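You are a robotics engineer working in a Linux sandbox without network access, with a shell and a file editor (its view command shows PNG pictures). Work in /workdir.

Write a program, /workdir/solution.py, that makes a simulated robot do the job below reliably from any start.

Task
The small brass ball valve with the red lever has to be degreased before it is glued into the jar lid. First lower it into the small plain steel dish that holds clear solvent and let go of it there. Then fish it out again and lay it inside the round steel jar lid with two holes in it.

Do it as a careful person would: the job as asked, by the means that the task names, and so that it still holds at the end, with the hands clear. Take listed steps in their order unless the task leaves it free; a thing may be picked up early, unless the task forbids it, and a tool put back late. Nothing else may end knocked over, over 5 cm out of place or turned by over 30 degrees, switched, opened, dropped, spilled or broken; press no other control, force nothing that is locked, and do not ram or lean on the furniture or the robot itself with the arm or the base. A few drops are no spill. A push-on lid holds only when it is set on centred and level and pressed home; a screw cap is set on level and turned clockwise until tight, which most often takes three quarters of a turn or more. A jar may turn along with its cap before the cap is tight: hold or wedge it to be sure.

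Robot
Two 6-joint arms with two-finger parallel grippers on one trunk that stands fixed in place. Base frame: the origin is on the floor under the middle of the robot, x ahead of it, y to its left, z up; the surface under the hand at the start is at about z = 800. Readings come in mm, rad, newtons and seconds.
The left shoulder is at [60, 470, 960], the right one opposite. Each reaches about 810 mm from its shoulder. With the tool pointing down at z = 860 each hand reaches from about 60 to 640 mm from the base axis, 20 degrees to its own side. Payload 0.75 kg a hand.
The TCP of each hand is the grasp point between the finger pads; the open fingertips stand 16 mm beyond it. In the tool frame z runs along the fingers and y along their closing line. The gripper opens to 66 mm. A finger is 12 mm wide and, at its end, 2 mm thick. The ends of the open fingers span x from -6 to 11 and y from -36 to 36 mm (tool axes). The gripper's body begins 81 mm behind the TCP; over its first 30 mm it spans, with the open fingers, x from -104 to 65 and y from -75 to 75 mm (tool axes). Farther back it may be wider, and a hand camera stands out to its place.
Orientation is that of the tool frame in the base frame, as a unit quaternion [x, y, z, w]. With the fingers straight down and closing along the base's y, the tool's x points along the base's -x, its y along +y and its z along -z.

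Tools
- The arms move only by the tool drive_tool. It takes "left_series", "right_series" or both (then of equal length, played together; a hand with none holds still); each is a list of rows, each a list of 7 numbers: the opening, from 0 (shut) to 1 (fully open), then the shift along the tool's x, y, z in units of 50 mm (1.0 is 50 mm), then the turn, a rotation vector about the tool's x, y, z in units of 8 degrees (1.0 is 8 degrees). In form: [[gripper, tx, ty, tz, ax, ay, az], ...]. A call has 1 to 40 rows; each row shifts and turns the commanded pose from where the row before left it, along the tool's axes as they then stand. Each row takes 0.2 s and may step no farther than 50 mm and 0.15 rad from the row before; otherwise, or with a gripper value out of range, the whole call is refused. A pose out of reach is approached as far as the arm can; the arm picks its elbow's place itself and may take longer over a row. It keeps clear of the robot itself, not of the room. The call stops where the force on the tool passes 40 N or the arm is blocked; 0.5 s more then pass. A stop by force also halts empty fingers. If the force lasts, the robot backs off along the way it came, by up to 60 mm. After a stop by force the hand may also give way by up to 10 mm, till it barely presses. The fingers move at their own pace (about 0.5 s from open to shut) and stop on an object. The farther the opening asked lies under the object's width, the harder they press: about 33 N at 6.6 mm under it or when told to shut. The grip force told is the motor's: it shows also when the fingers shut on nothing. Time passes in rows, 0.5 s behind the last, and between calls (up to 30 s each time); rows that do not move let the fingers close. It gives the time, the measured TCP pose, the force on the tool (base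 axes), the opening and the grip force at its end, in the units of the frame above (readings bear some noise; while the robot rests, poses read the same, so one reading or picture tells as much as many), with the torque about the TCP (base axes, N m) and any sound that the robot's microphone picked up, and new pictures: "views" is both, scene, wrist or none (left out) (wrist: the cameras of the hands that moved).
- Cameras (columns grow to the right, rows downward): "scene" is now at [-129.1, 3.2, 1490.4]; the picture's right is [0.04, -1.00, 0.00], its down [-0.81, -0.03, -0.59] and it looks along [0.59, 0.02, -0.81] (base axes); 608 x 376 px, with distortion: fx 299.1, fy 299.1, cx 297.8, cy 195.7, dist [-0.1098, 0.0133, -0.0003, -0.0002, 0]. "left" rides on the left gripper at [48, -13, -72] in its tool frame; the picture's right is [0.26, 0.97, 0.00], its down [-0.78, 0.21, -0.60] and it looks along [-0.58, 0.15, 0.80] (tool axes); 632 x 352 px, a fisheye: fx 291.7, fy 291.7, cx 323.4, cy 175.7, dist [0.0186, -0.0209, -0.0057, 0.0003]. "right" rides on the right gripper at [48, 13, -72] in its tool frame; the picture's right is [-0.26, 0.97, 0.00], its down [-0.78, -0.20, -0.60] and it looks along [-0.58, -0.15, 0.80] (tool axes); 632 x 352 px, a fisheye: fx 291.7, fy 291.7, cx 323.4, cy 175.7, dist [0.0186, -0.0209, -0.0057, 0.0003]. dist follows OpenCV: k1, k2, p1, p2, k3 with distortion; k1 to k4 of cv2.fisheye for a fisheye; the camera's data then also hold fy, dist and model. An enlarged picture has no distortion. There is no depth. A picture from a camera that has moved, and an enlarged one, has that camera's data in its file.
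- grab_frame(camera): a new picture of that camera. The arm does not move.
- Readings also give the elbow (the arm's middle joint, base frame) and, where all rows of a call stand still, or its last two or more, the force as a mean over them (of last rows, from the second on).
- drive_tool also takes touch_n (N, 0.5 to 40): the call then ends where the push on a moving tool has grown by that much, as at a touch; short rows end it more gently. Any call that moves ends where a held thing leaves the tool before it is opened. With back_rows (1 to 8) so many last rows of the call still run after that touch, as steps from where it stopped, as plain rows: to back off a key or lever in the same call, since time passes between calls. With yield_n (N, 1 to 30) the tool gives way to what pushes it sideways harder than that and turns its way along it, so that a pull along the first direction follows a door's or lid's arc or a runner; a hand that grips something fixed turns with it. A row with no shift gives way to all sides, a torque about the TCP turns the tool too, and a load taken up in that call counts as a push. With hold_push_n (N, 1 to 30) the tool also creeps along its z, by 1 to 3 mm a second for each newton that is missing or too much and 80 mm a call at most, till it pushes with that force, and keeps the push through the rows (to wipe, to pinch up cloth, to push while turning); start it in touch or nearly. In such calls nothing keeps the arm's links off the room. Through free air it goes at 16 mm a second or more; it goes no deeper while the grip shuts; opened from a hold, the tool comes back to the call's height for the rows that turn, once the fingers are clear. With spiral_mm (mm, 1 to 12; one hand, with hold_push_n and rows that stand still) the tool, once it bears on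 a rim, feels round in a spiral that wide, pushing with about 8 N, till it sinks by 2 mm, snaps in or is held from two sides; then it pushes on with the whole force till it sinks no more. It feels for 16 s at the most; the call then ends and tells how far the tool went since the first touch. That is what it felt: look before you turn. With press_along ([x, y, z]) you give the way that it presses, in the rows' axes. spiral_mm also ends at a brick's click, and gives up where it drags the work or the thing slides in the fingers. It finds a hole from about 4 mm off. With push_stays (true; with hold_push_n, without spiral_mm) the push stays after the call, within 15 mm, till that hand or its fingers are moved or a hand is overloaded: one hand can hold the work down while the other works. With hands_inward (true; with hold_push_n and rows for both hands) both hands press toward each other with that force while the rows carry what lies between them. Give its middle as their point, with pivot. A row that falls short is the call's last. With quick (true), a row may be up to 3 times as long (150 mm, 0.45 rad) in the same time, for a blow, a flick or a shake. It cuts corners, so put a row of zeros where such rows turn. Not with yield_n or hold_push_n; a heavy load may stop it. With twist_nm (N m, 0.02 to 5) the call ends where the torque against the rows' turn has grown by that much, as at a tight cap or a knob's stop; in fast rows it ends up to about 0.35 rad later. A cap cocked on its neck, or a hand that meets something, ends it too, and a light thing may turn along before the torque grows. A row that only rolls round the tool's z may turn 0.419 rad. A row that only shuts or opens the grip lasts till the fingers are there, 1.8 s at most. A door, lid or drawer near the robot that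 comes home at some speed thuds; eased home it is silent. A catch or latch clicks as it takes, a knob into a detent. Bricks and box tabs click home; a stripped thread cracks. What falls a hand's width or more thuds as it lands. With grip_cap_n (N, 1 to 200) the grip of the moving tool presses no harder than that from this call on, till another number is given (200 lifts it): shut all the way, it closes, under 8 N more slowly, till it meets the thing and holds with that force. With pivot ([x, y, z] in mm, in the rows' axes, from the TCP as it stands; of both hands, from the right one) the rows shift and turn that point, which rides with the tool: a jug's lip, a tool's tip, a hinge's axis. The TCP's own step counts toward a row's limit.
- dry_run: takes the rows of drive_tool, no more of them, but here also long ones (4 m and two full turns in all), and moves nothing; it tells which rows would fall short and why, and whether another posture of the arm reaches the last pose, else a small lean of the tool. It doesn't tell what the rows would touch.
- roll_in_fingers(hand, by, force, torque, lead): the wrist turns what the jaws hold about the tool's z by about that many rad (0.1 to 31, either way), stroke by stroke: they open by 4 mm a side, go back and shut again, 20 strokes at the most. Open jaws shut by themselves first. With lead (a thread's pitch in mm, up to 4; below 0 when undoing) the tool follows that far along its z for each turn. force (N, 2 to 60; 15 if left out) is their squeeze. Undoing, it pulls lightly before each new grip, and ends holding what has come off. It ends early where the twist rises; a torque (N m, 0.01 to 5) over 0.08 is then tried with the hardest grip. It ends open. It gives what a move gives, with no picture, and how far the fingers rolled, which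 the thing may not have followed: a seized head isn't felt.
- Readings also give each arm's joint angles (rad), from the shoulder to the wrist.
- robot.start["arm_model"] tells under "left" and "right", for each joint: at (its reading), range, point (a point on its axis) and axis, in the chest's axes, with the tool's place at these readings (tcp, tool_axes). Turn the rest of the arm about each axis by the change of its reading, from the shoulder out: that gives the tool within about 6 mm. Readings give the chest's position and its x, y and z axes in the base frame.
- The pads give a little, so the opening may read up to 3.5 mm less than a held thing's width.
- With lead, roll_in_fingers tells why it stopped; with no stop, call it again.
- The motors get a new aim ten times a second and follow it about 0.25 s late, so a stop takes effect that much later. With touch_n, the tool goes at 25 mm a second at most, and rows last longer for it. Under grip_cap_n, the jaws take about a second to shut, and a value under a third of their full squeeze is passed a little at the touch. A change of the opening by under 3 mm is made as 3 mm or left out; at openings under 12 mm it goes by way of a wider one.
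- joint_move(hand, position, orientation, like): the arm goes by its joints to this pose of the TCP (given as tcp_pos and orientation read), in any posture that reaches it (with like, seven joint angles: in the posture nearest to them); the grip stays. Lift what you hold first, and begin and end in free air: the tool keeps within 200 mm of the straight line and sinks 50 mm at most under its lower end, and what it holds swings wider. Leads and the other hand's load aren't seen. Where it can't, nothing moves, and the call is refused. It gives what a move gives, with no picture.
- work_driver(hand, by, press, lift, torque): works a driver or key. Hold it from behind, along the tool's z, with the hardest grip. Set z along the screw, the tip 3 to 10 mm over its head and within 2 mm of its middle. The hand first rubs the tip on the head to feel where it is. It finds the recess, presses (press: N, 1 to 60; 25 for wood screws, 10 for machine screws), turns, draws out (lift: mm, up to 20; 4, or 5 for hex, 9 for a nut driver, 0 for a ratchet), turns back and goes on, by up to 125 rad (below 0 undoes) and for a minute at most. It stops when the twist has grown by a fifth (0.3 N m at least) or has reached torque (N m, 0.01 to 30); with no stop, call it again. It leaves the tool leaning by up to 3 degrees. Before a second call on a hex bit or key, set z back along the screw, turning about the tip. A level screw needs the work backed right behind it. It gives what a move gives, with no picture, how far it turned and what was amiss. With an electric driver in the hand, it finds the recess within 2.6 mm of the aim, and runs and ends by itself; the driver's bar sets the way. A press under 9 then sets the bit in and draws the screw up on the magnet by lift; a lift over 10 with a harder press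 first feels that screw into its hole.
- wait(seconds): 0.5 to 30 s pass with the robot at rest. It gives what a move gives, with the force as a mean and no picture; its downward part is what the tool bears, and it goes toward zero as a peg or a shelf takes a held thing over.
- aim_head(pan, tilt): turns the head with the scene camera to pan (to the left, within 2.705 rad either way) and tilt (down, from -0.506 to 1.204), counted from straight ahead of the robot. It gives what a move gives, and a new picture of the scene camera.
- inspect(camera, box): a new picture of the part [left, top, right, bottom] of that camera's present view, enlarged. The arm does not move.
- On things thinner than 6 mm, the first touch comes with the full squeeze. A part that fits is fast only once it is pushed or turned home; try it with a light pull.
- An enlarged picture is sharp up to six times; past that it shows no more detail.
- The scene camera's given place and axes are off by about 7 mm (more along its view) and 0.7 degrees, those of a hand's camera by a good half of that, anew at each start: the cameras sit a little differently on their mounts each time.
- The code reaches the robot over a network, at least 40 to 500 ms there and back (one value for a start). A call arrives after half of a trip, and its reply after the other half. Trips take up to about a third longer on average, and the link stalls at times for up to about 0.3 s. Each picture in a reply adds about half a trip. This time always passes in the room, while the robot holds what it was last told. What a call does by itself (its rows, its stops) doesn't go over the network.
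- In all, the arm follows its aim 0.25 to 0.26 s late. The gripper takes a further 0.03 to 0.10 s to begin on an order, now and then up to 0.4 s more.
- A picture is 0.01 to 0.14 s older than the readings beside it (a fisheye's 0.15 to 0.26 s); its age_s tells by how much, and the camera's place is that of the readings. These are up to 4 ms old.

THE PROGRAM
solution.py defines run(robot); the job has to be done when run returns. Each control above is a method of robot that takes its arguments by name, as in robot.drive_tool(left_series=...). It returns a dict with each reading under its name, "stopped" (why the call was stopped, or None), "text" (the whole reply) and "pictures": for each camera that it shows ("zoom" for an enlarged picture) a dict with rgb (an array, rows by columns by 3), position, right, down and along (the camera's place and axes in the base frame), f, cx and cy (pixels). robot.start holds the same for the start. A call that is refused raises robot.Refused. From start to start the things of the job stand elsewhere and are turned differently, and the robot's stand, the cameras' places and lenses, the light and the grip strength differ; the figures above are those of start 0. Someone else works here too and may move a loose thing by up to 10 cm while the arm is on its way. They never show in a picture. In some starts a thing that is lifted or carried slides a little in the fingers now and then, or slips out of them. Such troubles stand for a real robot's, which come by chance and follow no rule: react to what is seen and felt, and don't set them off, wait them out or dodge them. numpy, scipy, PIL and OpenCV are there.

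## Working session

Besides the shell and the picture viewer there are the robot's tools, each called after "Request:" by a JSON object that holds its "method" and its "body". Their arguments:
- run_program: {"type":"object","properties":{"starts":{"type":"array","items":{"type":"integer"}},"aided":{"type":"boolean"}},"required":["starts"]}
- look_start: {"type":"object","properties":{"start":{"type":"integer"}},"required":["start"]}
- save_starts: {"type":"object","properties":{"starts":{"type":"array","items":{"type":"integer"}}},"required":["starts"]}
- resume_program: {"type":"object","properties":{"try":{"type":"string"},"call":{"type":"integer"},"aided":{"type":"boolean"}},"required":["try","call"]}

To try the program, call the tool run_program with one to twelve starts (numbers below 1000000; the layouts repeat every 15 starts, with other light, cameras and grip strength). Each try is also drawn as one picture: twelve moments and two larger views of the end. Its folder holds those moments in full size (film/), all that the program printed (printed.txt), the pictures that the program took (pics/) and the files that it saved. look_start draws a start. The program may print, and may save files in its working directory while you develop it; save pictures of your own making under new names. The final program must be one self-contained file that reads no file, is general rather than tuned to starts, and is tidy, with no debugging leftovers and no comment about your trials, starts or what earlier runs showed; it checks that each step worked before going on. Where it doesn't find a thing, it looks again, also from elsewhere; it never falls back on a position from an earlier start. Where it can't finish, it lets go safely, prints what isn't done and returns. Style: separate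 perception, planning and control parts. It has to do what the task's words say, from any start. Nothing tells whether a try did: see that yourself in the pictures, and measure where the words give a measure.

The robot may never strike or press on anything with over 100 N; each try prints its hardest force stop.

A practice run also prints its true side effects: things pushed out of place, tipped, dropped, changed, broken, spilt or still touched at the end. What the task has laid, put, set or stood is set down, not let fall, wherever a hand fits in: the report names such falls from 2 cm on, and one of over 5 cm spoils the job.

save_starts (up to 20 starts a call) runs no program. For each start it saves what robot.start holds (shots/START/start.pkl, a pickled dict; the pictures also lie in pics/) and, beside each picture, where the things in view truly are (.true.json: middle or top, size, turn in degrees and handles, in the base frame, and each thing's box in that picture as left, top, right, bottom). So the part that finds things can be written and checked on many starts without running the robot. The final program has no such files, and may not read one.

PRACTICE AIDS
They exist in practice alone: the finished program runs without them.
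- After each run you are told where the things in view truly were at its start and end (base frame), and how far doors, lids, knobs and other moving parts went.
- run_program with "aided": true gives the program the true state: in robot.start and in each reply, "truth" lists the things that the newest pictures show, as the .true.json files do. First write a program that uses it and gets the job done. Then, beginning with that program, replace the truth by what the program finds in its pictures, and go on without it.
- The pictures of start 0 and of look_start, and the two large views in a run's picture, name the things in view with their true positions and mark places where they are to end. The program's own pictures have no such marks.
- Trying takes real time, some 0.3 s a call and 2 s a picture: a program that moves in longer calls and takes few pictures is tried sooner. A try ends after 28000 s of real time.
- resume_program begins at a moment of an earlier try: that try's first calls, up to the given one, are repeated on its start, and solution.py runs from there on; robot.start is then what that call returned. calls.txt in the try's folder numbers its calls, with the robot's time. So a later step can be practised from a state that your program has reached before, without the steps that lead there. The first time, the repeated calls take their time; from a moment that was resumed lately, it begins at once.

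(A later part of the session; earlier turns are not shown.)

```bash
cd /workdir; cat runs/008_start2/dev.txt | head -100; cat runs/008_start2/calls.txt | head -80; wc -l src/*.py
```

```text
== survey
  #1 t=3 l 10 tip [ 299.1  520.1 1083.8] yaw -0 lean -1 gap 66.0 lag [ 0.5 -0.2  1.3] F [ 4. -1.  4.] grip 0.0 
  #2 t=7 r 18 tip [ 297.2 -521.1 1078.5] yaw -0 lean -1 gap 66.0 lag [2.4 1.5 6.6] F [ -3.   2. -10.] grip 0.0 
    vessels {'dish': (array([406.4, 227.9]), 66.7), 'lid': (array([313.4, -40.1]), 76.5)}
    find_valve 12 [623.9 179.  808.5] yaw 0 roll 6 score 0.66
  #16 t=19 l 16 tip [450.  270.7 931.9] yaw -14 lean 5 gap 66.0 lag [ 0.8 -2.4 -1.9] F [-14.   8.  -0.] grip 0.0 
    vessels {'dish': (array([399.5, 220.3]), 66.0), 'lid': (array([309., -46.]), 76.2)}
    find_valve 12 [615.1 171.6 808.5] yaw 0 roll 6 score 0.66
    correct [-4.7  9.4  3.1] [ 1.3 -1.5 -0.9] tip [445.7 280.4 935. ] yaw -14 lean 7 gap 66.0
    mount [ 47.9 -10.8 -73.2]
  #18 t=26 l 5 tip [503.9 292.9 900. ] yaw -14 lean 6 gap 66.0 lag [ 2.3  0.7 -0. ] F [-19.   6.  -2.] grip 0.0 
    mount [ 47.4 -11.1 -73.2]
    correct [-11.6  -0.7  -0.1] [ 1.5 -1.3 -0.5] tip [496.9 282.9 896.9] yaw -13 lean 6 gap 66.0
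== pick
    plan_grasp [618.  166.7 803.2] yaw 0 lean 19 gap 46.8 w 26.8
  #20 t=30 l 11 tip [618.9 167.  861.3] yaw -0 lean 19 gap 47.0 lag [-1.  -0.3  0.6] F [-32.  19.  -2.] grip 0.1 
  #21 t=31 l 3 tip [620.4 165.8 850.1] yaw -0 lean 19 gap 47.0 lag [-2.4  0.8 -4.1] F [ 6. -3.  4.] grip 0.1 
    correct [-11.5  -4.1   0.7] [ 1.1 -1.3 -0.3] tip [620.5 162.4 850.8] yaw 0 lean 19 gap 47.0
    find_valve 1 [614.8 171.3 808.5] yaw 0 roll 6 score 0.60
    plan_grasp [617.7 166.4 803.2] yaw 0 lean 19 gap 46.8 w 26.8
  #22 t=35 l 6 tip [619.6 163.7 825.8] yaw -0 lean 19 gap 47.0 lag [-1.9  2.6 -5.8] F [ 6. -3.  6.] grip 0.1 
    correct [-11.6  -4.1   0.7] [ 1.1 -1.3 -0.5] tip [619.4 163.7 825.8] yaw -0 lean 19 gap 47.0
    find_valve 1 None
  #23 t=40 l 4 tip [616.2 166.5 834.2] yaw 0 lean 18 gap 47.0 lag [ 1.   0.  11.9] F [-6.  3. -3.] grip 0.1 
  #24 t=42 l 3 tip [616.8 166.5 851.7] yaw 0 lean 18 gap 47.0 lag [ 0.4  0.  12.2] F [-21.  12.  -6.] grip 0.0 
    plan_grasp [617.7 166.4 803.2] yaw 0 lean 19 gap 46.8 w 26.8
  #25 t=43 l 4 tip [615.5 166.3 832.8] yaw -0 lean 18 gap 47.0 lag [ 1.9  0.3 13.1] F [ 25. -14.   1.] grip 0.0 
    correct [-11.5  -3.9   0.6] [ 1.1 -1.3 -0.4] tip [615.6 166.5 832.7] yaw -0 lean 18 gap 47.0
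    find_valve 1 [614.3 171.  808.5] yaw 0 roll 0 score 0.61
    plan_grasp [617.1 166.1 803.2] yaw 0 lean 19 gap 46.7 w 26.7
  #26 t=46 l 6 tip [618.1 165.2 821.2] yaw -0 lean 19 gap 47.0 lag [-1.1  1.  -1.2] F [10. -6.  4.] grip 0.0 
    correct [-11.6  -4.1   0.6] [ 1.1 -1.4 -0.4] tip [618.  165.  821.2] yaw -0 lean 19 gap 47.0
    find_valve 1 None
  #27 t=52 l 5 tip [612.8 168.7 828.6] yaw 0 lean 17 gap 47.0 lag [ 3.7 -2.4 22.1] F [-10.   5.  -7.] grip 0.0 
  #28 t=54 l 4 tip [612.8 168.7 848.6] yaw 0 lean 17 gap 47.0 lag [ 3.6 -2.4 25.5] F [-8.  4. -7.] grip 0.0 
    plan_grasp [617.1 166.1 803.2] yaw 0 lean 19 gap 46.7 w 26.7
  #29 t=55 l 4 tip [614.4 166.6 830.9] yaw -0 lean 18 gap 47.0 lag [ 2.3 -0.4 15. ] F [ 26. -14.  -0.] grip 0.1 
    correct [-11.3  -4.1   1. ] [ 1.1 -1.4 -0.5] tip [614.7 166.7 831.3] yaw -0 lean 18 gap 47.0
    find_valve 1 [614.3 171.  808.5] yaw 0 roll 0 score 0.59
    plan_grasp [617.1 166.1 803.2] yaw 0 lean 19 gap 46.7 w 26.7
  #30 t=59 l 6 tip [618.2 164.8 821.8] yaw -0 lean 19 gap 47.0 lag [-1.2  1.3 -1.8] F [ 5. -4.  4.] grip 0.2 
    correct [-11.6  -4.1   0.5] [ 1.1 -1.3 -0.5] tip [617.9 164.8 821.3] yaw -0 lean 19 gap 47.0
    find_valve 1 None
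  #31 t=64 l 5 tip [615.3 167.6 834.9] yaw 0 lean 18 gap 47.0 lag [ 1.1 -1.2 15.2] F [-17.  10.  -5.] grip 0.1 
  #32 t=65 l 3 tip [614.7 167.7 849.8] yaw 0 lean 17 gap 47.0 lag [ 1.6 -1.3 17.4] F [-15.  10.  -6.] grip 0.1 
    plan_grasp [617.1 166.1 803.2] yaw 0 lean 19 gap 46.7 w 26.7
  #33 t=67 l 4 tip [615.4 166.5 833.7] yaw -0 lean 18 gap 47.0 lag [ 1.4 -0.2 12.2] F [ 20. -12.   2.] grip 0.0 
    correct [-11.4  -3.9   0.3] [ 1.2 -1.3 -0.4] tip [615.5 166.6 833.5] yaw -0 lean 18 gap 47.0
    find_valve 1 [614.5 171.2 808.5] yaw 0 roll 3 score 0.58
    plan_grasp [617.3 166.3 803.2] yaw 0 lean 19 gap 46.8 w 26.8
  #34 t=70 l 6 tip [618.1 165.1 821.2] yaw -0 lean 19 gap 47.0 lag [-0.9  1.2 -1.3] F [11. -6.  5.] grip 0.2 
    correct [-11.7  -4.    0.8] [ 1.1 -1.3 -0.5] tip [617.8 164.9 821.7] yaw -0 lean 19 gap 47.0
    find_valve 1 None
  #35 t=75 l 5 tip [615.6 167.1 837. ] yaw 0 lean 18 gap 47.0 lag [ 1.  -0.8 13.6] F [-18.  11.  -6.] grip 0.0 
  #36 t=76 l 3 tip [615.7 167.3 849.7] yaw 0 lean 18 gap 47.0 lag [ 0.9 -0.9 15.9] F [-17.  10.  -6.] grip 0.0 
    plan_grasp [617.3 166.3 803.2] yaw 0 lean 19 gap 46.8 w 26.8
  #37 t=78 l 4 tip [614.9 166.8 832.9] yaw -0 lean 18 gap 47.0 lag [ 2.  -0.4 13. ] F [10. -6. -0.] grip 0.2 
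    correct [-11.5  -4.1   0.6] [ 1.2 -1.3 -0.4] tip [615.2 166.8 832.8] yaw -0 lean 18 gap 47.0
    find_valve 1 [614.4 171.  808.5] yaw 0 roll 0 score 0.59
    plan_grasp [617.2 166.1 803.2] yaw 0 lean 19 gap 46.7 w 26.7
  #38 t=81 l 6 tip [617.7 165.1 819.9] yaw -0 lean 19 gap 47.0 lag [-0.6  1.1  0.1] F [10. -6.  4.] grip 0.1 
    correct [-11.8  -3.9   0.6] [ 1.1 -1.3 -0.5] tip [617.4 165.2 819.9] yaw -0 lean 19 gap 47.0
    find_valve 1 None
  #39 t=87 l 5 tip [615.4 167.5 837.1] yaw -0 lean 18 gap 47.0 lag [ 1.1 -1.  14.9] F [-17.  10.  -5.] grip 0.0 
  #40 t=88 l 3 tip [615.9 167.3 853.6] yaw 0 lean 18 gap 47.0 lag [ 0.6 -0.8 13.4] F [-17.  11.  -5.] grip 0.1 
    plan_grasp [617.2 166.1 803.2] yaw 0 lean 19 gap 46.7 w 26.7
  #41 t=89 l 4 tip [617.2 165.9 839.2] yaw -0 lean 18 gap 47.0 lag [-0.2  0.3  6.7] F [ 19. -11.   3.] grip 0.1 
    correct [-11.5  -4.1   0.4] [ 1.1 -1.3 -0.3] tip [617.5 165.7 839. ] yaw -0 lean 18 gap 47.0
    find_valve 1 [614.7 171.4 808.5] yaw 0 roll 6 score 0.57
    plan_grasp [617.5 166.5 803.2] yaw 0 lean 19 gap 46.8 w 26.8
  #42 t=95 l 6 tip [617.6 165.3 820.5] yaw -0 lean 19 gap 47.0 lag [-0.2  1.2 -0.6] F [ 6. -4.  3.] grip 0.1 
    correct [-11.6  -4.1   0.7] [ 1.1 -1.4 -0.5] tip [617.5 165.3 820.8] yaw -0 lean 19 gap 47.0
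    find_valve 1 None
  #43 t=100 l 5 tip [615.6 167.4 836. ] yaw 0 lean 18 gap 47.0 lag [ 1.5 -0.7 15.3] F [-8.  5. -4.] grip 0.1 
  #44 t=102 l 3 tip [616.  167.4 851.4] yaw 0 lean 18 gap 47.0 lag [ 1.1 -0.6 15.9] F [-18.  10.  -7.] grip 0.1 
    plan_grasp [617.5 166.5 803.2] yaw 0 lean 19 gap 46.8 w 26.8
  #45 t=103 l 4 tip [617.2 165.8 837.7] yaw -0 lean 18 gap 47.0 lag [0.1 0.8 8.3] F [ 19. -11.   2.] grip 0.0 
    correct [-11.   -4.4   2. ] [ 1.1 -1.4 -0.3] tip [617.8 165.5 839. ] yaw -0 lean 18 gap 47.0
    find_valve 1 [614.5 171.4 808.5] yaw -2 roll 3 score 0.59
    plan_grasp [617.2 166.4 803.2] yaw -2 lean 19 gap 46.8 w 26.8
  #46 t=108 l 6 tip [617.6 163.5 818.4] yaw -1 lean 19 gap 47.0 lag [-0.5  3.   1.5] F [13. -8.  4.] grip 0.1 
    correct [-11.6  -3.9   0.6] [ 1.  -1.4 -0.5] tip [616.9 163.9 817.1] yaw -2 lean 19 gap 47.0
    find_valve 1 None
  #47 t=111 l 5 tip [612.3 168.5 827.6] yaw -2 lean 17 gap 47.0 lag [ 3.7 -1.3 25.8] F [-3.  1. -7.] grip 0.1 
  #48 t=113 l 4 tip [613.5 168.4 851.8] yaw -2 lean 17 gap 47.0 lag [ 2.5 -1.2 26. ] F [-6.  4. -9.] grip 0.0 
    plan_grasp [617.2 166.4 803.2] yaw -2 lean 19 gap 46.8 w 26.8
  #49 t=114 l 4 tip [615.5 166.7 831.4] yaw -2 lean 18 gap 47.0 lag [ 1.3 -0.1 14.5] F [ 24. -15.   0.] grip 0.0 
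    correct [-11.6  -4.    0.4] [ 1.  -1.3 -0.4] tip [615.6 166.6 831.1] yaw -2 lean 18 gap 47.0
    find_valve 1 [614.4 171.  808.5] yaw 0 roll 0 score 0.56
    plan_grasp [617.2 166.1 803.2] yaw 0 lean 19 gap 46.7 w 26.7
  #50 t=119 l 6 tip [619.1 166.1 823.5] yaw -0 lean 19 gap 47.0 lag [-1.9 -0.1 -3.6] F [ 7. -5.  5.] grip 0.2 
    correct [-11.7  -4.2   0.5] [ 1.1 -1.4 -0.5] tip [619.  165.9 823.7] yaw -0 lean 19 gap 47.0
    find_valve 1 None
  #51 t=125 l 4 tip [616.9 167.5 838.1] yaw -0 lean 18 gap 47.0 lag [-0.  -1.5 10.3] F [-22.  13.  -4.] grip 0.1 
  #52 t=126 l 3 tip [616.6 167.9 848.8] yaw 0 lean 18 gap 47.0 lag [ 0.2 -1.8 13.5] F [-18.  11.  -4.] grip 0.0 
== withdraw
  #53 t=128 l 8 tip [618.3 167.1 909.6] yaw 0 lean 19 gap 47.0 lag [-1.2 -1.2 20. ] F [-9.  5.  1.] grip 0.0  left hand out of reach, approached as far as the arm can: row 5 (row 5: the arm is stretched; short by 7.0 mm and 0.0 rad)
  #54 t=133 l 19 tip [ 303.   521.9 1062.4] yaw -0 lean -0 gap 47.0 lag [-3.2 -2.1 22.7] F [13.  1.  4.] grip 0.0 
1 2.6 s drive_tool
2 6.9 s drive_tool
3 8.2 s aim_head
4 8.5 s inspect
5 8.8 s inspect
6 9.1 s inspect
7 9.4 s inspect
8 9.7 s inspect
9 10.0 s inspect
10 10.3 s inspect
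11 10.6 s inspect
12 10.9 s inspect
13 11.2 s inspect
14 11.5 s inspect
15 11.8 s inspect
16 19.4 s drive_tool
17 24.4 s inspect
18 26.2 s drive_tool
19 26.5 s inspect
20 30.0 s drive_tool
21 31.3 s drive_tool
22 34.6 s drive_tool
23 40.2 s drive_tool
24 41.5 s drive_tool
25 43.0 s drive_tool
26 46.3 s drive_tool
27 52.0 s drive_tool
28 53.5 s drive_tool
29 55.0 s drive_tool
30 59.1 s drive_tool
31 64.1 s drive_tool
32 65.4 s drive_tool
33 66.9 s drive_tool
34 70.1 s drive_tool
35 74.9 s drive_tool
36 76.2 s drive_tool
37 77.7 s drive_tool
38 81.0 s drive_tool
39 86.6 s drive_tool
40 87.9 s drive_tool
41 89.4 s drive_tool
42 94.6 s drive_tool
43 100.3 s drive_tool
44 101.6 s drive_tool
45 103.2 s drive_tool
46 108.3 s drive_tool
47 111.4 s drive_tool
48 112.9 s drive_tool
49 114.4 s drive_tool
50 118.7 s drive_tool
51 125.2 s drive_tool
52 126.5 s drive_tool
53 128.3 s drive_tool
54 132.8 s drive_tool
  115 src/a_head.py
  452 src/b_perc.py
  134 src/c_plan.py
  166 src/d_ctrl.py
  253 src/e_job.py
   52 src/z_dev.py
 1172 total
```

```bash
cd /workdir; cat src/a_head.py src/b_perc.py
```

```text
"""Degrease the brass ball valve in the solvent dish, then lay it in the jar lid.

The scene camera yields a top view of the bench, in which the dish, the lid and
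the valve are found. The hand camera's pictures are matched to that top view,
which tells where the fingers truly are, whatever the joints read. Each thing is
looked at again just before the hand goes down to it.

Lengths are in mm and angles in rad. "Bench frame" is the frame of the top view.
"""
import itertools
from dataclasses import dataclass, replace

import cv2
import numpy as np
from scipy.optimize import least_squares
from scipy.spatial.transform import Rotation

BENCH_Z = 800.0
WORK_X = (150, 870)
WORK_Y = (-520, 520)
UP = np.array([0.0, 0.0, 1.0])

FULL_GAP = 66.0
TIP_Z = 16.0                # the fingertips stand this far beyond the TCP
TIP_HALF_WIDTH = 5.3
# Cross-sections of a finger: z, x from, x to, and y from, y to beyond half the gap.
FINGER_SECTIONS = ((16, -5.3, 5.3, 0, 2), (-28, -21, 15, 4, 21),
                   (-44, -28, 26, 5, 26), (-56, -30, 26, 6, 27))

VALVE_RADIUS = 8.5
VALVE_ENDS = (-17.7, 22.0)  # along the bore, from the stem
STEM_LENGTH = 18.2          # from the bore's axis to the top of the nut
RIM_HEIGHT = 31.0           # of the dish and the lid
FLOOR_THICKNESS = 1.0


class Trouble(Exception):
    """A step cannot be finished."""


# ------------------------------------------------------------------ geometry

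def turn(rotvec):
    return Rotation.from_rotvec(rotvec).as_matrix()


def rotvec(matrix):
    return Rotation.from_matrix(matrix).as_rotvec()


def heading(angle):
    return np.array([np.cos(angle), np.sin(angle), 0.0])


def wrap(angle):
    return (angle + np.pi) % (2 * np.pi) - np.pi


def flat_distance(a, b):
    return np.linalg.norm((np.asarray(a) - b)[..., :2], axis=-1)


@dataclass(frozen=True)
class Pose:
    """A place, and the axes of a frame as the columns of a matrix."""
    pos: np.ndarray
    axes: np.ndarray

    def apply(self, points):
        return np.asarray(points) @ self.axes.T + self.pos

    def then(self, local):
        return Pose(self.apply(local.pos), self.axes @ local.axes)

    def inverse(self):
        return Pose(-self.pos @ self.axes, self.axes.T)

    def shifted(self, by):
        return Pose(self.pos + by, self.axes)


def finger_blocks(gap):
    """Both fingers as convex blocks of 2 x 4 corners in the tool frame."""
    blocks = []
    for side in (-1, 1):
        rings = [[(x, side * (gap / 2 + y), z) for x, y in ((x0, y0), (x1, y0), (x1, y1), (x0, y1))]
                 for z, x0, x1, y0, y1 in FINGER_SECTIONS]
        blocks += [np.array(pair, float) for pair in zip(rings, rings[1:])]
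    return blocks


@dataclass(frozen=True)
class Vessel:
    """The dish or the lid; its centre lies on the bench."""
    centre: np.ndarray
    radius: float

    def holds(self, point, margin=0.0):
        return flat_distance(point, self.centre) < self.radius - margin


@dataclass(frozen=True)
class Valve:
    """The lying valve. Its centre is where the stem meets the bore, yaw points to
    the hexagon end, and at roll 0 the stem lies level and points to the right."""
    centre: np.ndarray
    yaw: float
    roll: float
    score: float = 0.0

    @property
    def pose(self):
        return Pose(self.centre, turn(UP * self.yaw) @ turn([self.roll, 0, 0]))


# ---------------------------------------------------------------- perception

@dataclass(frozen=True)
class View:
    """A picture with its camera; free marks the pixels that no finger covers."""
    rgb: np.ndarray
    free: np.ndarray
    pose: Pose
    focal: np.ndarray
    middle: np.ndarray
    model: str = None
    dist: np.ndarray = None

    @staticmethod
    def of(picture):
        axes = np.array([picture["right"], picture["down"], picture["along"]], float).T
        rgb = np.ascontiguousarray(picture["rgb"], np.uint8)
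        return View(rgb, np.ones(rgb.shape[:2], np.uint8),
                    Pose(np.array(picture["position"], float), turn(rotvec(axes))),
                    np.array([picture["f"], picture.get("fy", picture["f"])], float),
                    np.array([picture["cx"], picture["cy"]], float),
                    picture.get("model"), picture.get("dist"))

    def project(self, points):
        x, y, z = np.moveaxis(self.pose.inverse().apply(points), -1, 0)
        k = self.dist
        if self.model == "fisheye":
            r = np.hypot(x, y) + 1e-9
            t = np.minimum(np.arctan2(r, z), 1.4)
            gain = t * np.polyval([k[3], k[2], k[1], k[0], 1], t * t) / r
        else:
            gain = 1 / np.maximum(z, 1e-3)
            if self.model == "radial":
                gain *= np.polyval([k[4], k[1], k[0], 1], np.minimum((x * x + y * y) * gain ** 2, 2.5))
        return np.stack([x * gain, y * gain], -1) * self.focal + self.middle

    def rays(self, pixels):
        flat = (np.asarray(pixels, float).reshape(-1, 1, 2) - self.middle) / self.focal
        if self.model == "fisheye":
            flat = cv2.fisheye.undistortPoints(flat, np.eye(3), np.array(self.dist, float))
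        elif self.model == "radial":
            flat = cv2.undistortPoints(flat, np.eye(3), np.array(self.dist, float))
        rays = np.c_[flat.reshape(-1, 2), np.ones(len(flat))] @ self.pose.axes.T
        return rays / np.linalg.norm(rays, axis=1, keepdims=True)

    def sample(self, points):
        """The colours at a 2-D array of points, and which of these are in sight."""
        pixels = self.project(points).astype(np.float32)
        return (cv2.remap(self.rgb, pixels, None, cv2.INTER_LINEAR, borderMode=cv2.BORDER_REPLICATE),
                cv2.remap(self.free, pixels, None, cv2.INTER_NEAREST) > 0)

    def without_fingers(self, tool, gap):
        """The same view with the fingers and the lens's dark corners masked."""
        free = self.free.copy()
        for near, far in finger_blocks(gap):
            corners = np.vstack([near, far])
            outline = np.concatenate([np.linspace(a, b, 5) for a, b in itertools.combinations(corners, 2)])
            cv2.fillConvexPoly(free, cv2.convexHull(self.project(tool.apply(outline)).astype(np.int32)), 0)
        if self.model == "fisheye":
            rows, cols = np.indices(free.shape)
            free[np.hypot(cols - self.middle[0], rows - self.middle[1]) > 1.06 * self.focal[0]] = 0
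        return replace(self, free=cv2.erode(free, np.ones((7, 7), np.uint8)))


def hit_level(origin, rays, z):
    return origin + rays * ((z - origin[2]) / np.minimum(rays[:, 2], -1e-3))[:, None]


def level_grid(xs, ys, z):
    return np.stack(np.broadcast_arrays(xs[:, None], ys[None, :], z), -1).astype(np.float32)


def masked_blur(image, mask, sigma):
    weight = mask.astype(np.float32) if image.ndim == 2 else mask.astype(np.float32)[..., None]
    total = np.maximum(cv2.GaussianBlur(weight, (0, 0), sigma), 1e-3).reshape(weight.shape)
    return cv2.GaussianBlur(image * weight, (0, 0), sigma) / total


def peak(scores):
    """The highest score's (row, column) to a fraction of a cell, and that score."""
    i, j = np.unravel_index(scores.argmax(), scores.shape)
    place = np.array([i, j], float)
    for axis, (line, k) in enumerate(((scores[:, j], i), (scores[i], j))):
        if 0 < k < len(line) - 1:
            place[axis] += 0.5 * (line[k - 1] - line[k + 1]) / (line[k - 1] - 2 * line[k] + line[k + 1] - 1e-9)
    return place, float(scores[i, j])


def yellowness(rgb):
    """Near 0 on steel, whether bright or dark, and well above it on the bench."""
    colour = cv2.GaussianBlur(rgb.astype(np.float32), (0, 0), 0.8)
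    warm = colour[..., :2].mean(-1)
    return (warm - colour[..., 2]) / (warm + 25)


def redness(rgb):
    r, g, b = np.moveaxis(rgb.astype(np.float32), -1, 0)
    return (r - g - 0.6 * np.abs(g - b)) / (r + 30)


def grain(rgb, seen):
    """The bench's fine pattern, free of shading, and where bare bench is seen."""
    bare = seen & (yellowness(rgb) > 0.12) & (redness(rgb) < 0.1) & (rgb[..., 1] > 40)
    bare = cv2.erode(bare.astype(np.uint8), np.ones((5, 5), np.uint8)) > 0
    light = np.log(rgb[..., :2].astype(np.float32).mean(-1) + 10)
    fine = (masked_blur(light, bare, 1.0) - masked_blur(light, bare, 5.0)) * bare
    return np.clip(fine / (np.sqrt(masked_blur(fine * fine, bare, 8.0)) + 0.006), -2.5, 2.5), bare


class BenchMap:
    """A top view of the bench's grain at 1 mm a pixel, to locate a camera by."""
    PATCH = 18
    LEAST_MATCHES = 25

    def __init__(self, views):
        self.views = views
        self.grid = level_grid(np.arange(*WORK_X), np.arange(*WORK_Y), BENCH_Z)
        layers = [grain(*view.sample(self.grid)) for view in views]
        count = sum(bare.astype(np.float32) for _, bare in layers)
        self.pattern = sum(fine for fine, _ in layers) / np.maximum(count, 1)
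        self.known = count > 0

    def _matches(self, view, reach):
        """Rays of the view, in its own axes, and the map's points that they show."""
        rgb, seen = view.sample(self.grid)
        offset = self.grid - view.pose.pos.astype(np.float32)
        sharp = (offset ** 2).sum(-1) / np.abs(offset[..., 2]) < 2.2 * view.focal[0]
        fine, bare = grain(rgb, seen & sharp)
        half, wide = self.PATCH, self.PATCH + reach
        usable = (cv2.blur(bare.astype(np.float32), (2 * half + 1,) * 2) > 0.8) & self.known
        pairs = []
        for i, j in np.argwhere(usable[wide:-wide:12, wide:-wide:12]) * 12 + wide:
            place, score = peak(cv2.matchTemplate(
                self.pattern[i - wide:i + wide + 1, j - wide:j + wide + 1],
                fine[i - half:i + half + 1, j - half:j + half + 1], cv2.TM_CCOEFF_NORMED))
            if score > 0.3 and np.abs(place - reach).max() < reach:
                pairs.append([self.grid[i, j], self.grid[i, j] + [*(place - reach), 0]])
        if len(pairs) < self.LEAST_MATCHES:
            return None
        expected, shown = np.swapaxes(np.array(pairs, float), 0, 1)
        _, agree = cv2.findHomography(expected[:, :2], shown[:, :2], cv2.RANSAC,
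                                      1.5 + reach / 40, maxIters=5000)
        if agree is None or agree.sum() < max(self.LEAST_MATCHES, 0.2 * len(pairs)):
            return None
        agree = agree.ravel() > 0
        return view.pose.inverse().apply(expected[agree]), shown[agree]

    def _fit(self, view, rays, shown, free_tilt):
        """The view's pose and, if freed, the scene camera's tilt that fit the matches."""
        eye = self.views[0].pose.pos

        def unpack(x):
            tilt = turn([*x[6:] / 700, 0]) if free_tilt else np.eye(3)
            return Pose(view.pose.pos + x[:3], turn(x[3:6] / 200) @ view.pose.axes), tilt

        def misfit(x):
            pose, tilt = unpack(x)
            apart = (hit_level(pose.pos, rays @ pose.axes.T, BENCH_Z)
                     - hit_level(eye, (shown - eye) @ tilt.T, BENCH_Z))
            return np.r_[apart[:, :2].ravel(), 0.02 * x[6:]]

        return unpack(least_squares(misfit, np.zeros(8 if free_tilt else 6), loss="soft_l1", f_scale=0.5).x)

    def locate(self, view, reaches=(20, 5)):
        """The view with its camera's true pose in the bench frame, or None."""
        for reach in reaches:
            matches = self._matches(view, reach)
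            if matches is None:
                return None
            view = replace(view, pose=self._fit(view, *matches, False)[0])
        return view

    def scene_tilt(self, located):
        """The turn of the scene camera that makes the map agree best with a located view."""
        matches = self._matches(located, 4)
        return np.eye(3) if matches is None else self._fit(located, *matches, True)[1]


def camera_mount(view, tool, gap):
    """Where the hand camera truly sits in the tool frame, from the two fingertips
    in an enlarged picture of the bare bench; None if they are not plain to see."""
    mount = tool.inverse().then(view.pose)
    view = replace(view, pose=mount)
    grey = cv2.GaussianBlur(view.rgb[..., :2].mean(-1).astype(np.float32), (0, 0), 0.7)
    corners, rays = [], []
    for side in (-1, 1):
        corner = np.array([TIP_HALF_WIDTH, side * gap / 2, TIP_Z])
        pixel, beyond, aside = view.project(corner + [[0, 0, 0], [0.6, -side, 0.6], [0, 13, 0]])
        rows, cols = np.indices(grey.shape)
        window = np.hypot(cols - pixel[0], rows - pixel[1]) < np.linalg.norm(aside - pixel)
        if not window.any():
            return None
        dark = window & (grey < np.percentile(grey[window], [2, 70]) @ [0.6, 0.4])
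        count, labels, stats, _ = cv2.connectedComponentsWithStats(dark.astype(np.uint8))
        if count < 2:
            return None
        finger = np.argwhere(labels == 1 + stats[1:, cv2.CC_STAT_AREA].argmax())[:, ::-1]
        corners.append(corner)
        rays.append(view.rays(finger[np.argsort(finger @ (beyond - pixel))[-3:]].mean(0))[0])
    fit = least_squares(lambda pos: np.cross(np.array(corners) - pos, rays).ravel(), mount.pos)
    if np.abs(fit.fun).max() > 1.5 or np.linalg.norm(fit.x - mount.pos) > 12:
        return None
    return Pose(fit.x, mount.axes)


def yellow_top_view(views, xs, ys, z):
    """The yellowness on a level, merged from the views, and where it is seen."""
    grid = level_grid(xs, ys, z)
    samples = [view.sample(grid) for view in views]
    count = sum(seen.astype(np.float32) for _, seen in samples)
    return sum(yellowness(rgb) * seen for rgb, seen in samples) / np.maximum(count, 1), count > 0


def fit_rim(views, guess, known_radius):
    """Fits a rim to the edge between steel inside and bench outside.

    Returns the vessel, the share of its rim that is in sight, and the share of
    that part at which the edge is there."""
    angles = np.linspace(0, 2 * np.pi, 120, endpoint=False)
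    spokes = np.stack([np.cos(angles), np.sin(angles), 0 * angles], -1)
    steps = np.arange(-9, 9.1, 0.5)
    points = (guess.centre + UP * RIM_HEIGHT + spokes[:, None] * (guess.radius + steps)[None, :, None])
    rise, in_sight = np.zeros((len(angles), len(steps) - 8)), np.zeros(len(angles), bool)
    for view in views:
        rgb, seen = view.sample(points)
        yellow = cv2.blur(yellowness(rgb), (4, 1))
        fresh = seen.all(1) & ~in_sight
        rise[fresh] = (yellow[:, 7:-1] - yellow[:, 2:-6])[fresh]
        in_sight |= fresh
    edge = rise.max(1) > 0.07
    if edge.sum() < 12:
        return guess, in_sight.mean(), 0.0
    rim = (guess.centre + spokes * (guess.radius + steps[4:-4][rise.argmax(1)])[:, None])[edge]

    def misfit(x):
        return flat_distance(rim, [*x[:2], 0]) - (guess.radius if known_radius else x[2])

    start = [*guess.centre[:2]] if known_radius else [*guess.centre[:2], guess.radius]
    fit = least_squares(misfit, start, loss="cauchy", f_scale=1.0)
    vessel = Vessel(np.array([*fit.x[:2], BENCH_Z]), guess.radius if known_radius else fit.x[2])
    return vessel, in_sight.mean(), (np.abs(fit.fun) < 2.0).sum() / in_sight.sum()


def rim_candidates(views, xs, ys, radii, most):
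    """The places on a 2 mm grid where a grey disc of one of the radii stands out most."""
    yellow, seen = yellow_top_view(views, xs, ys, BENCH_Z + RIM_HEIGHT)
    slopes = [cv2.Sobel(yellow, cv2.CV_32F, dx, 1 - dx, scale=0.25) for dx in (0, 1)]
    sure = cv2.erode(seen.astype(np.uint8), np.ones((5, 5), np.uint8))
    slopes = [slope * sure / (np.hypot(*slopes) + 0.06) for slope in slopes]
    scores = []
    for radius in radii:
        span = np.arange(-int(radius / 2) - 4, int(radius / 2) + 5) * 2.0
        spokes = np.meshgrid(span, span, indexing="ij")
        distance = np.hypot(*spokes) + 1e-6
        ring = np.exp(-0.5 * ((distance - radius) / 2) ** 2)
        scores.append(sum(cv2.filter2D(slope, -1, ring / ring.sum() * spoke / distance,
                                       borderType=cv2.BORDER_CONSTANT)
                          for slope, spoke in zip(slopes, spokes)))
    scores, found = np.array(scores), []
    for _ in range(most):
        k, i, j = np.unravel_index(scores.argmax(), scores.shape)
        found.append(Vessel(np.array([xs[i], ys[j], BENCH_Z]), float(radii[k])))
        scores[:, max(i - 20, 0):i + 21, max(j - 20, 0):j + 21] = -1
    return found


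def count_holes(views, vessel):
    """How many round spots of bench show through the vessel's floor."""
    span = np.arange(-0.62 * vessel.radius, 0.62 * vessel.radius, 0.5)
    yellow, seen = yellow_top_view(views, vessel.centre[0] + span, vessel.centre[1] + span, BENCH_Z)
    floor = seen & (np.hypot(span[:, None], span[None, :]) < 0.62 * vessel.radius)
    if not floor.any():
        return 0
    spots = floor & (yellow > np.median(yellow[floor]) + 0.15)
    stats = cv2.connectedComponentsWithStats(spots.astype(np.uint8))[2][1:]
    return sum(14 < width < 44 and 14 < height < 44 and area > 0.55 * width * height
               for _, _, width, height, area in stats)


def find_vessels(views):
    """The dish and the lid, by name, as far as they are seen: the lid has holes,
    and the dish is the smallest of the plain vessels."""
    xs, ys = np.arange(*WORK_X, 2.0), np.arange(*WORK_Y, 2.0)
    found = {}
    for guess in rim_candidates(views, xs, ys, np.arange(52, 90, 2), 5):
        vessel, in_sight, support = fit_rim(views, guess, False)
        if in_sight < 0.6 or support < 0.55:
            continue
        if count_holes(views, vessel) == 2:
            found.setdefault("lid", vessel)
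        elif "dish" not in found or vessel.radius < found["dish"].radius:
            found["dish"] = vessel
    return found


def refind_vessel(views, vessel, reach):
    """The vessel's present place within reach of its last one, or None."""
    span = np.arange(-reach - vessel.radius - 10, reach + vessel.radius + 10, 2.0)
    guesses = rim_candidates(views, vessel.centre[0] + span, vessel.centre[1] + span, [vessel.radius], 3)
    fits = [fit_rim(views, guess, True) for guess in [vessel] + guesses]
    good = [(in_sight * support, found) for found, in_sight, support in fits
            if in_sight > 0.22 and support > 0.65 and flat_distance(found.centre, vessel.centre) < reach]
    return max(good, key=lambda pair: pair[0])[1] if good else None


def prism(start, end, across, radii, sides, material):
    """A convex part: its middle, material, faces and their outward normals."""
    start, end, across = (np.array(v, float) for v in (start, end, across))
    along = (end - start) / np.linalg.norm(end - start)
    angles = np.linspace(0, 2 * np.pi, sides, endpoint=False) + (np.pi / 4 if sides == 4 else 0)
    ring = (np.outer(np.cos(angles), across) * radii[0]
            + np.outer(np.sin(angles), np.cross(along, across)) * radii[1])
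    faces = [start + ring, end + ring]
    faces += [np.array([start + a, start + b, end + b, end + a]) for a, b in zip(ring, np.roll(ring, -1, 0))]
    normals = np.cross(np.roll(ring, -1, 0) - ring, along)
    normals = np.vstack([-along, along, normals / np.linalg.norm(normals, axis=1, keepdims=True)])
    return (start + end) / 2, material, faces, normals


class ValveModel:
    """Draws the valve as a camera would see it, and fits that drawing to a picture."""
    SCALE = 1.6             # pixels a mm
    HALF = 56               # half the drawing's width in pixels
    SLACK = 14              # how far it may be shifted, in pixels
    LEVER = np.array([np.cos(0.42), 0, np.sin(0.42)])
    GRIP = LEVER * 20.2 + [0, -14.2, 0]
    BRASS, STEEL, RED, BORE = (1.0, 0.9, 0.42), (0.75, 0.75, 0.72), (0.85, 0.14, 0.16), (0.3, 0.2, 0.05)

    def __init__(self):
        x, y, _ = np.eye(3)
        plate = -14.2 * y
        self.parts = [
            prism(VALVE_ENDS[0] * x, -6.2 * x, y, (6.7, 6.7), 14, self.BRASS),
            prism(-6.2 * x, 13 * x, y, (8.4, 8.4), 14, self.BRASS),
            prism(13 * x, VALVE_ENDS[1] * x, y, (9.8, 9.8), 6, self.BRASS),
            prism((VALVE_ENDS[0] - 0.1) * x, VALVE_ENDS[0] * x, y, (4.6, 4.6), 10, self.BORE),
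            prism(VALVE_ENDS[1] * x, (VALVE_ENDS[1] + 0.1) * x, y, (5.7, 5.7), 10, self.BORE),
            prism(-7.5 * y, -12.5 * y, x, (4.8, 4.8), 10, self.BRASS),
            prism(plate - 6 * self.LEVER, plate + 12.5 * self.LEVER, y, (0.9, 6.2), 4, self.STEEL),
            prism(-14.8 * y, -STEM_LENGTH * y, x, (4.1, 4.1), 6, self.STEEL),
            prism(plate + 12.5 * self.LEVER, plate + 28 * self.LEVER, y, (3.6, 5.0), 10, self.RED)]
        self.corners = np.vstack([np.vstack(faces[:2]) for _, _, faces, _ in self.parts])

    def resting_rolls(self):
        """The rolls at which neither the lever nor the nut would be under the floor."""
        return [roll for roll in np.radians(np.arange(-180, 180, 30))
                if (self.corners @ turn([roll, 0, 0])[2]).min() > -VALVE_RADIUS - 3]

    def _draw(self, valve, sight, ground):
        """The valve over its shadow, seen along the third column of sight."""
        size = 2 * self.HALF + 1
        axes = valve.pose.axes

        def pixels(points):
            return ((points @ sight[:, :2] * self.SCALE + self.HALF) * 16).astype(np.int32)

        shade = np.zeros((size, size), np.float32)
        for _, _, faces, _ in self.parts[:3] + self.parts[5:8]:
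            foot = np.vstack(faces[:2]) @ axes.T * [1, 1, 0] - UP * VALVE_RADIUS
            cv2.fillConvexPoly(shade, cv2.convexHull(pixels(foot)), 0.7, shift=4)
        image = ((1 - cv2.GaussianBlur(shade, (0, 0), 3 * self.SCALE))[..., None] * ground).astype(np.uint8)
        for _, material, faces, normals in sorted(self.parts, key=lambda p: -(axes @ p[0]) @ sight[:, 2]):
            normals = normals @ axes.T
            facing = normals @ sight[:, 2]
            mirrored = sight[2, 2] - 2 * facing * normals[:, 2]
            if material == self.RED:
                light = 120 + 60 * normals[:, 2]
            else:
                light = 75 + 130 * np.clip(mirrored, 0, 1) ** 2
            for k in np.flatnonzero(facing < 0):
                cv2.fillConvexPoly(image, pixels(faces[k] @ axes.T), [c * light[k] for c in material],
                                   cv2.LINE_AA, shift=4)
        return image

    def _features(self, rgb, seen):
        light = np.log(rgb.astype(np.float32).mean(-1) + 20)
        layers = np.dstack([light, 1.2 * np.maximum(redness(rgb), 0), 1.2 * yellowness(rgb)])
        return (masked_blur(layers, seen, 1.0) - masked_blur(layers, seen, 6.0)) * seen[..., None]

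    def _best(self, view, anchor, local_anchor, turns, slack):
        """The best of the turns (yaw, roll), each with the valve's local_anchor near anchor."""
        along = (anchor - view.pose.pos) / np.linalg.norm(anchor - view.pose.pos)
        right = np.cross(along, UP + [1e-3, 0, 0])
        right /= np.linalg.norm(right)
        sight = np.array([right, np.cross(along, right), along]).T
        half = self.HALF + slack + int(np.linalg.norm(local_anchor) * self.SCALE) + 2
        span = np.arange(-half, half + 1) / self.SCALE
        rgb, seen = view.sample(anchor + span[None, :, None] * right + span[:, None, None] * sight[:, 1])
        if not seen.any():
            return None
        ground = np.median(rgb[seen], 0)
        ground = ground * np.clip(ground.mean(), 0, 190 if yellowness(ground[None, None]) < 0.2 else 105) / ground.mean()
        shown, fits = self._features(rgb, seen), []
        for yaw, roll in turns:
            valve = Valve(anchor, yaw, roll)
            drawing = self._draw(valve, sight, ground)
            drawn = self._features(drawing, np.ones(drawing.shape[:2], bool))
            left, top = np.rint(-valve.pose.axes @ local_anchor @ sight[:, :2] * self.SCALE
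                                + half - self.HALF - slack).astype(int)
            size = len(drawn) + 2 * slack
            window = shown[top:top + size, left:left + size]
            place, match = peak(cv2.matchTemplate(window, drawn, cv2.TM_CCORR))
            i, j = np.rint(place).astype(int)
            part = window[i:i + len(drawn), j:j + len(drawn)]
            near = cv2.GaussianBlur((drawn ** 2).sum(-1), (0, 0), 2.0) > 0.004
            score = match / np.sqrt((drawn ** 2).sum() * (part[near] ** 2).sum() + 1e-9)
            offset = (place[::-1] + [left, top] + self.HALF - half) / self.SCALE
            fits.append(replace(valve, centre=anchor + sight[:, :2] @ offset, score=score))
        return max(fits, key=lambda fit: fit.score)

    def fit(self, view, grip_ray, floor_z):
        """The valve that best explains a red spot seen along grip_ray."""
        eye, z = view.pose.pos, floor_z + VALVE_RADIUS
        turns = itertools.product(np.radians(np.arange(0, 360, 15)), self.resting_rolls())
        valve = self._best(view, hit_level(eye, grip_ray[None], z + 8)[0], self.GRIP, turns, 8)
        for step in (0.14, 0.07, 0.03):
            if valve is None:
                return None
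            centre = hit_level(eye, (valve.centre - eye)[None], z)[0]
            turns = [(wrap(valve.yaw + step * i), wrap(valve.roll + 1.5 * step * j))
                     for i in (-1, 0, 1) for j in (-1, 0, 1)]
            valve = self._best(view, centre, np.zeros(3), turns, 4)
        return valve and replace(valve, centre=hit_level(eye, (valve.centre - eye)[None], z)[0])


def red_spots(view):
    """The rays to all red spots over the work area that have the size of the lever's grip."""
    red = (redness(cv2.GaussianBlur(view.rgb, (0, 0), 0.7)) > 0.17) & (view.free > 0)
    count, labels, stats, middles = cv2.connectedComponentsWithStats(red.astype(np.uint8))
    rays = []
    for k in range(1, count):
        ray = view.rays(middles[k])
        place = hit_level(view.pose.pos, ray, BENCH_Z + 2 * VALVE_RADIUS)[0]
        pixel = np.linalg.norm(place - view.pose.pos) / view.focal[0]
        if (WORK_X[0] < place[0] < WORK_X[1] and WORK_Y[0] < place[1] < WORK_Y[1]
                and 20 < stats[k, cv2.CC_STAT_AREA] * pixel ** 2 < 330 and stats[k, 2:4].max() * pixel < 28):
            rays.append(ray[0])
    return rays


def find_valve(views, vessels, model):
    """The best fitting valve in the views, or None."""
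    fits = []
    for view in views:
        for ray in red_spots(view):
            place = hit_level(view.pose.pos, ray[None], BENCH_Z + 2 * VALVE_RADIUS)[0]
            raised = any(vessel.holds(place) for vessel in vessels)
            fits.append(model.fit(view, ray, BENCH_Z + raised * FLOOR_THICKNESS))
    fits = [fit for fit in fits if fit is not None and fit.score > 0.45]
    return max(fits, key=lambda fit: fit.score, default=None)
```

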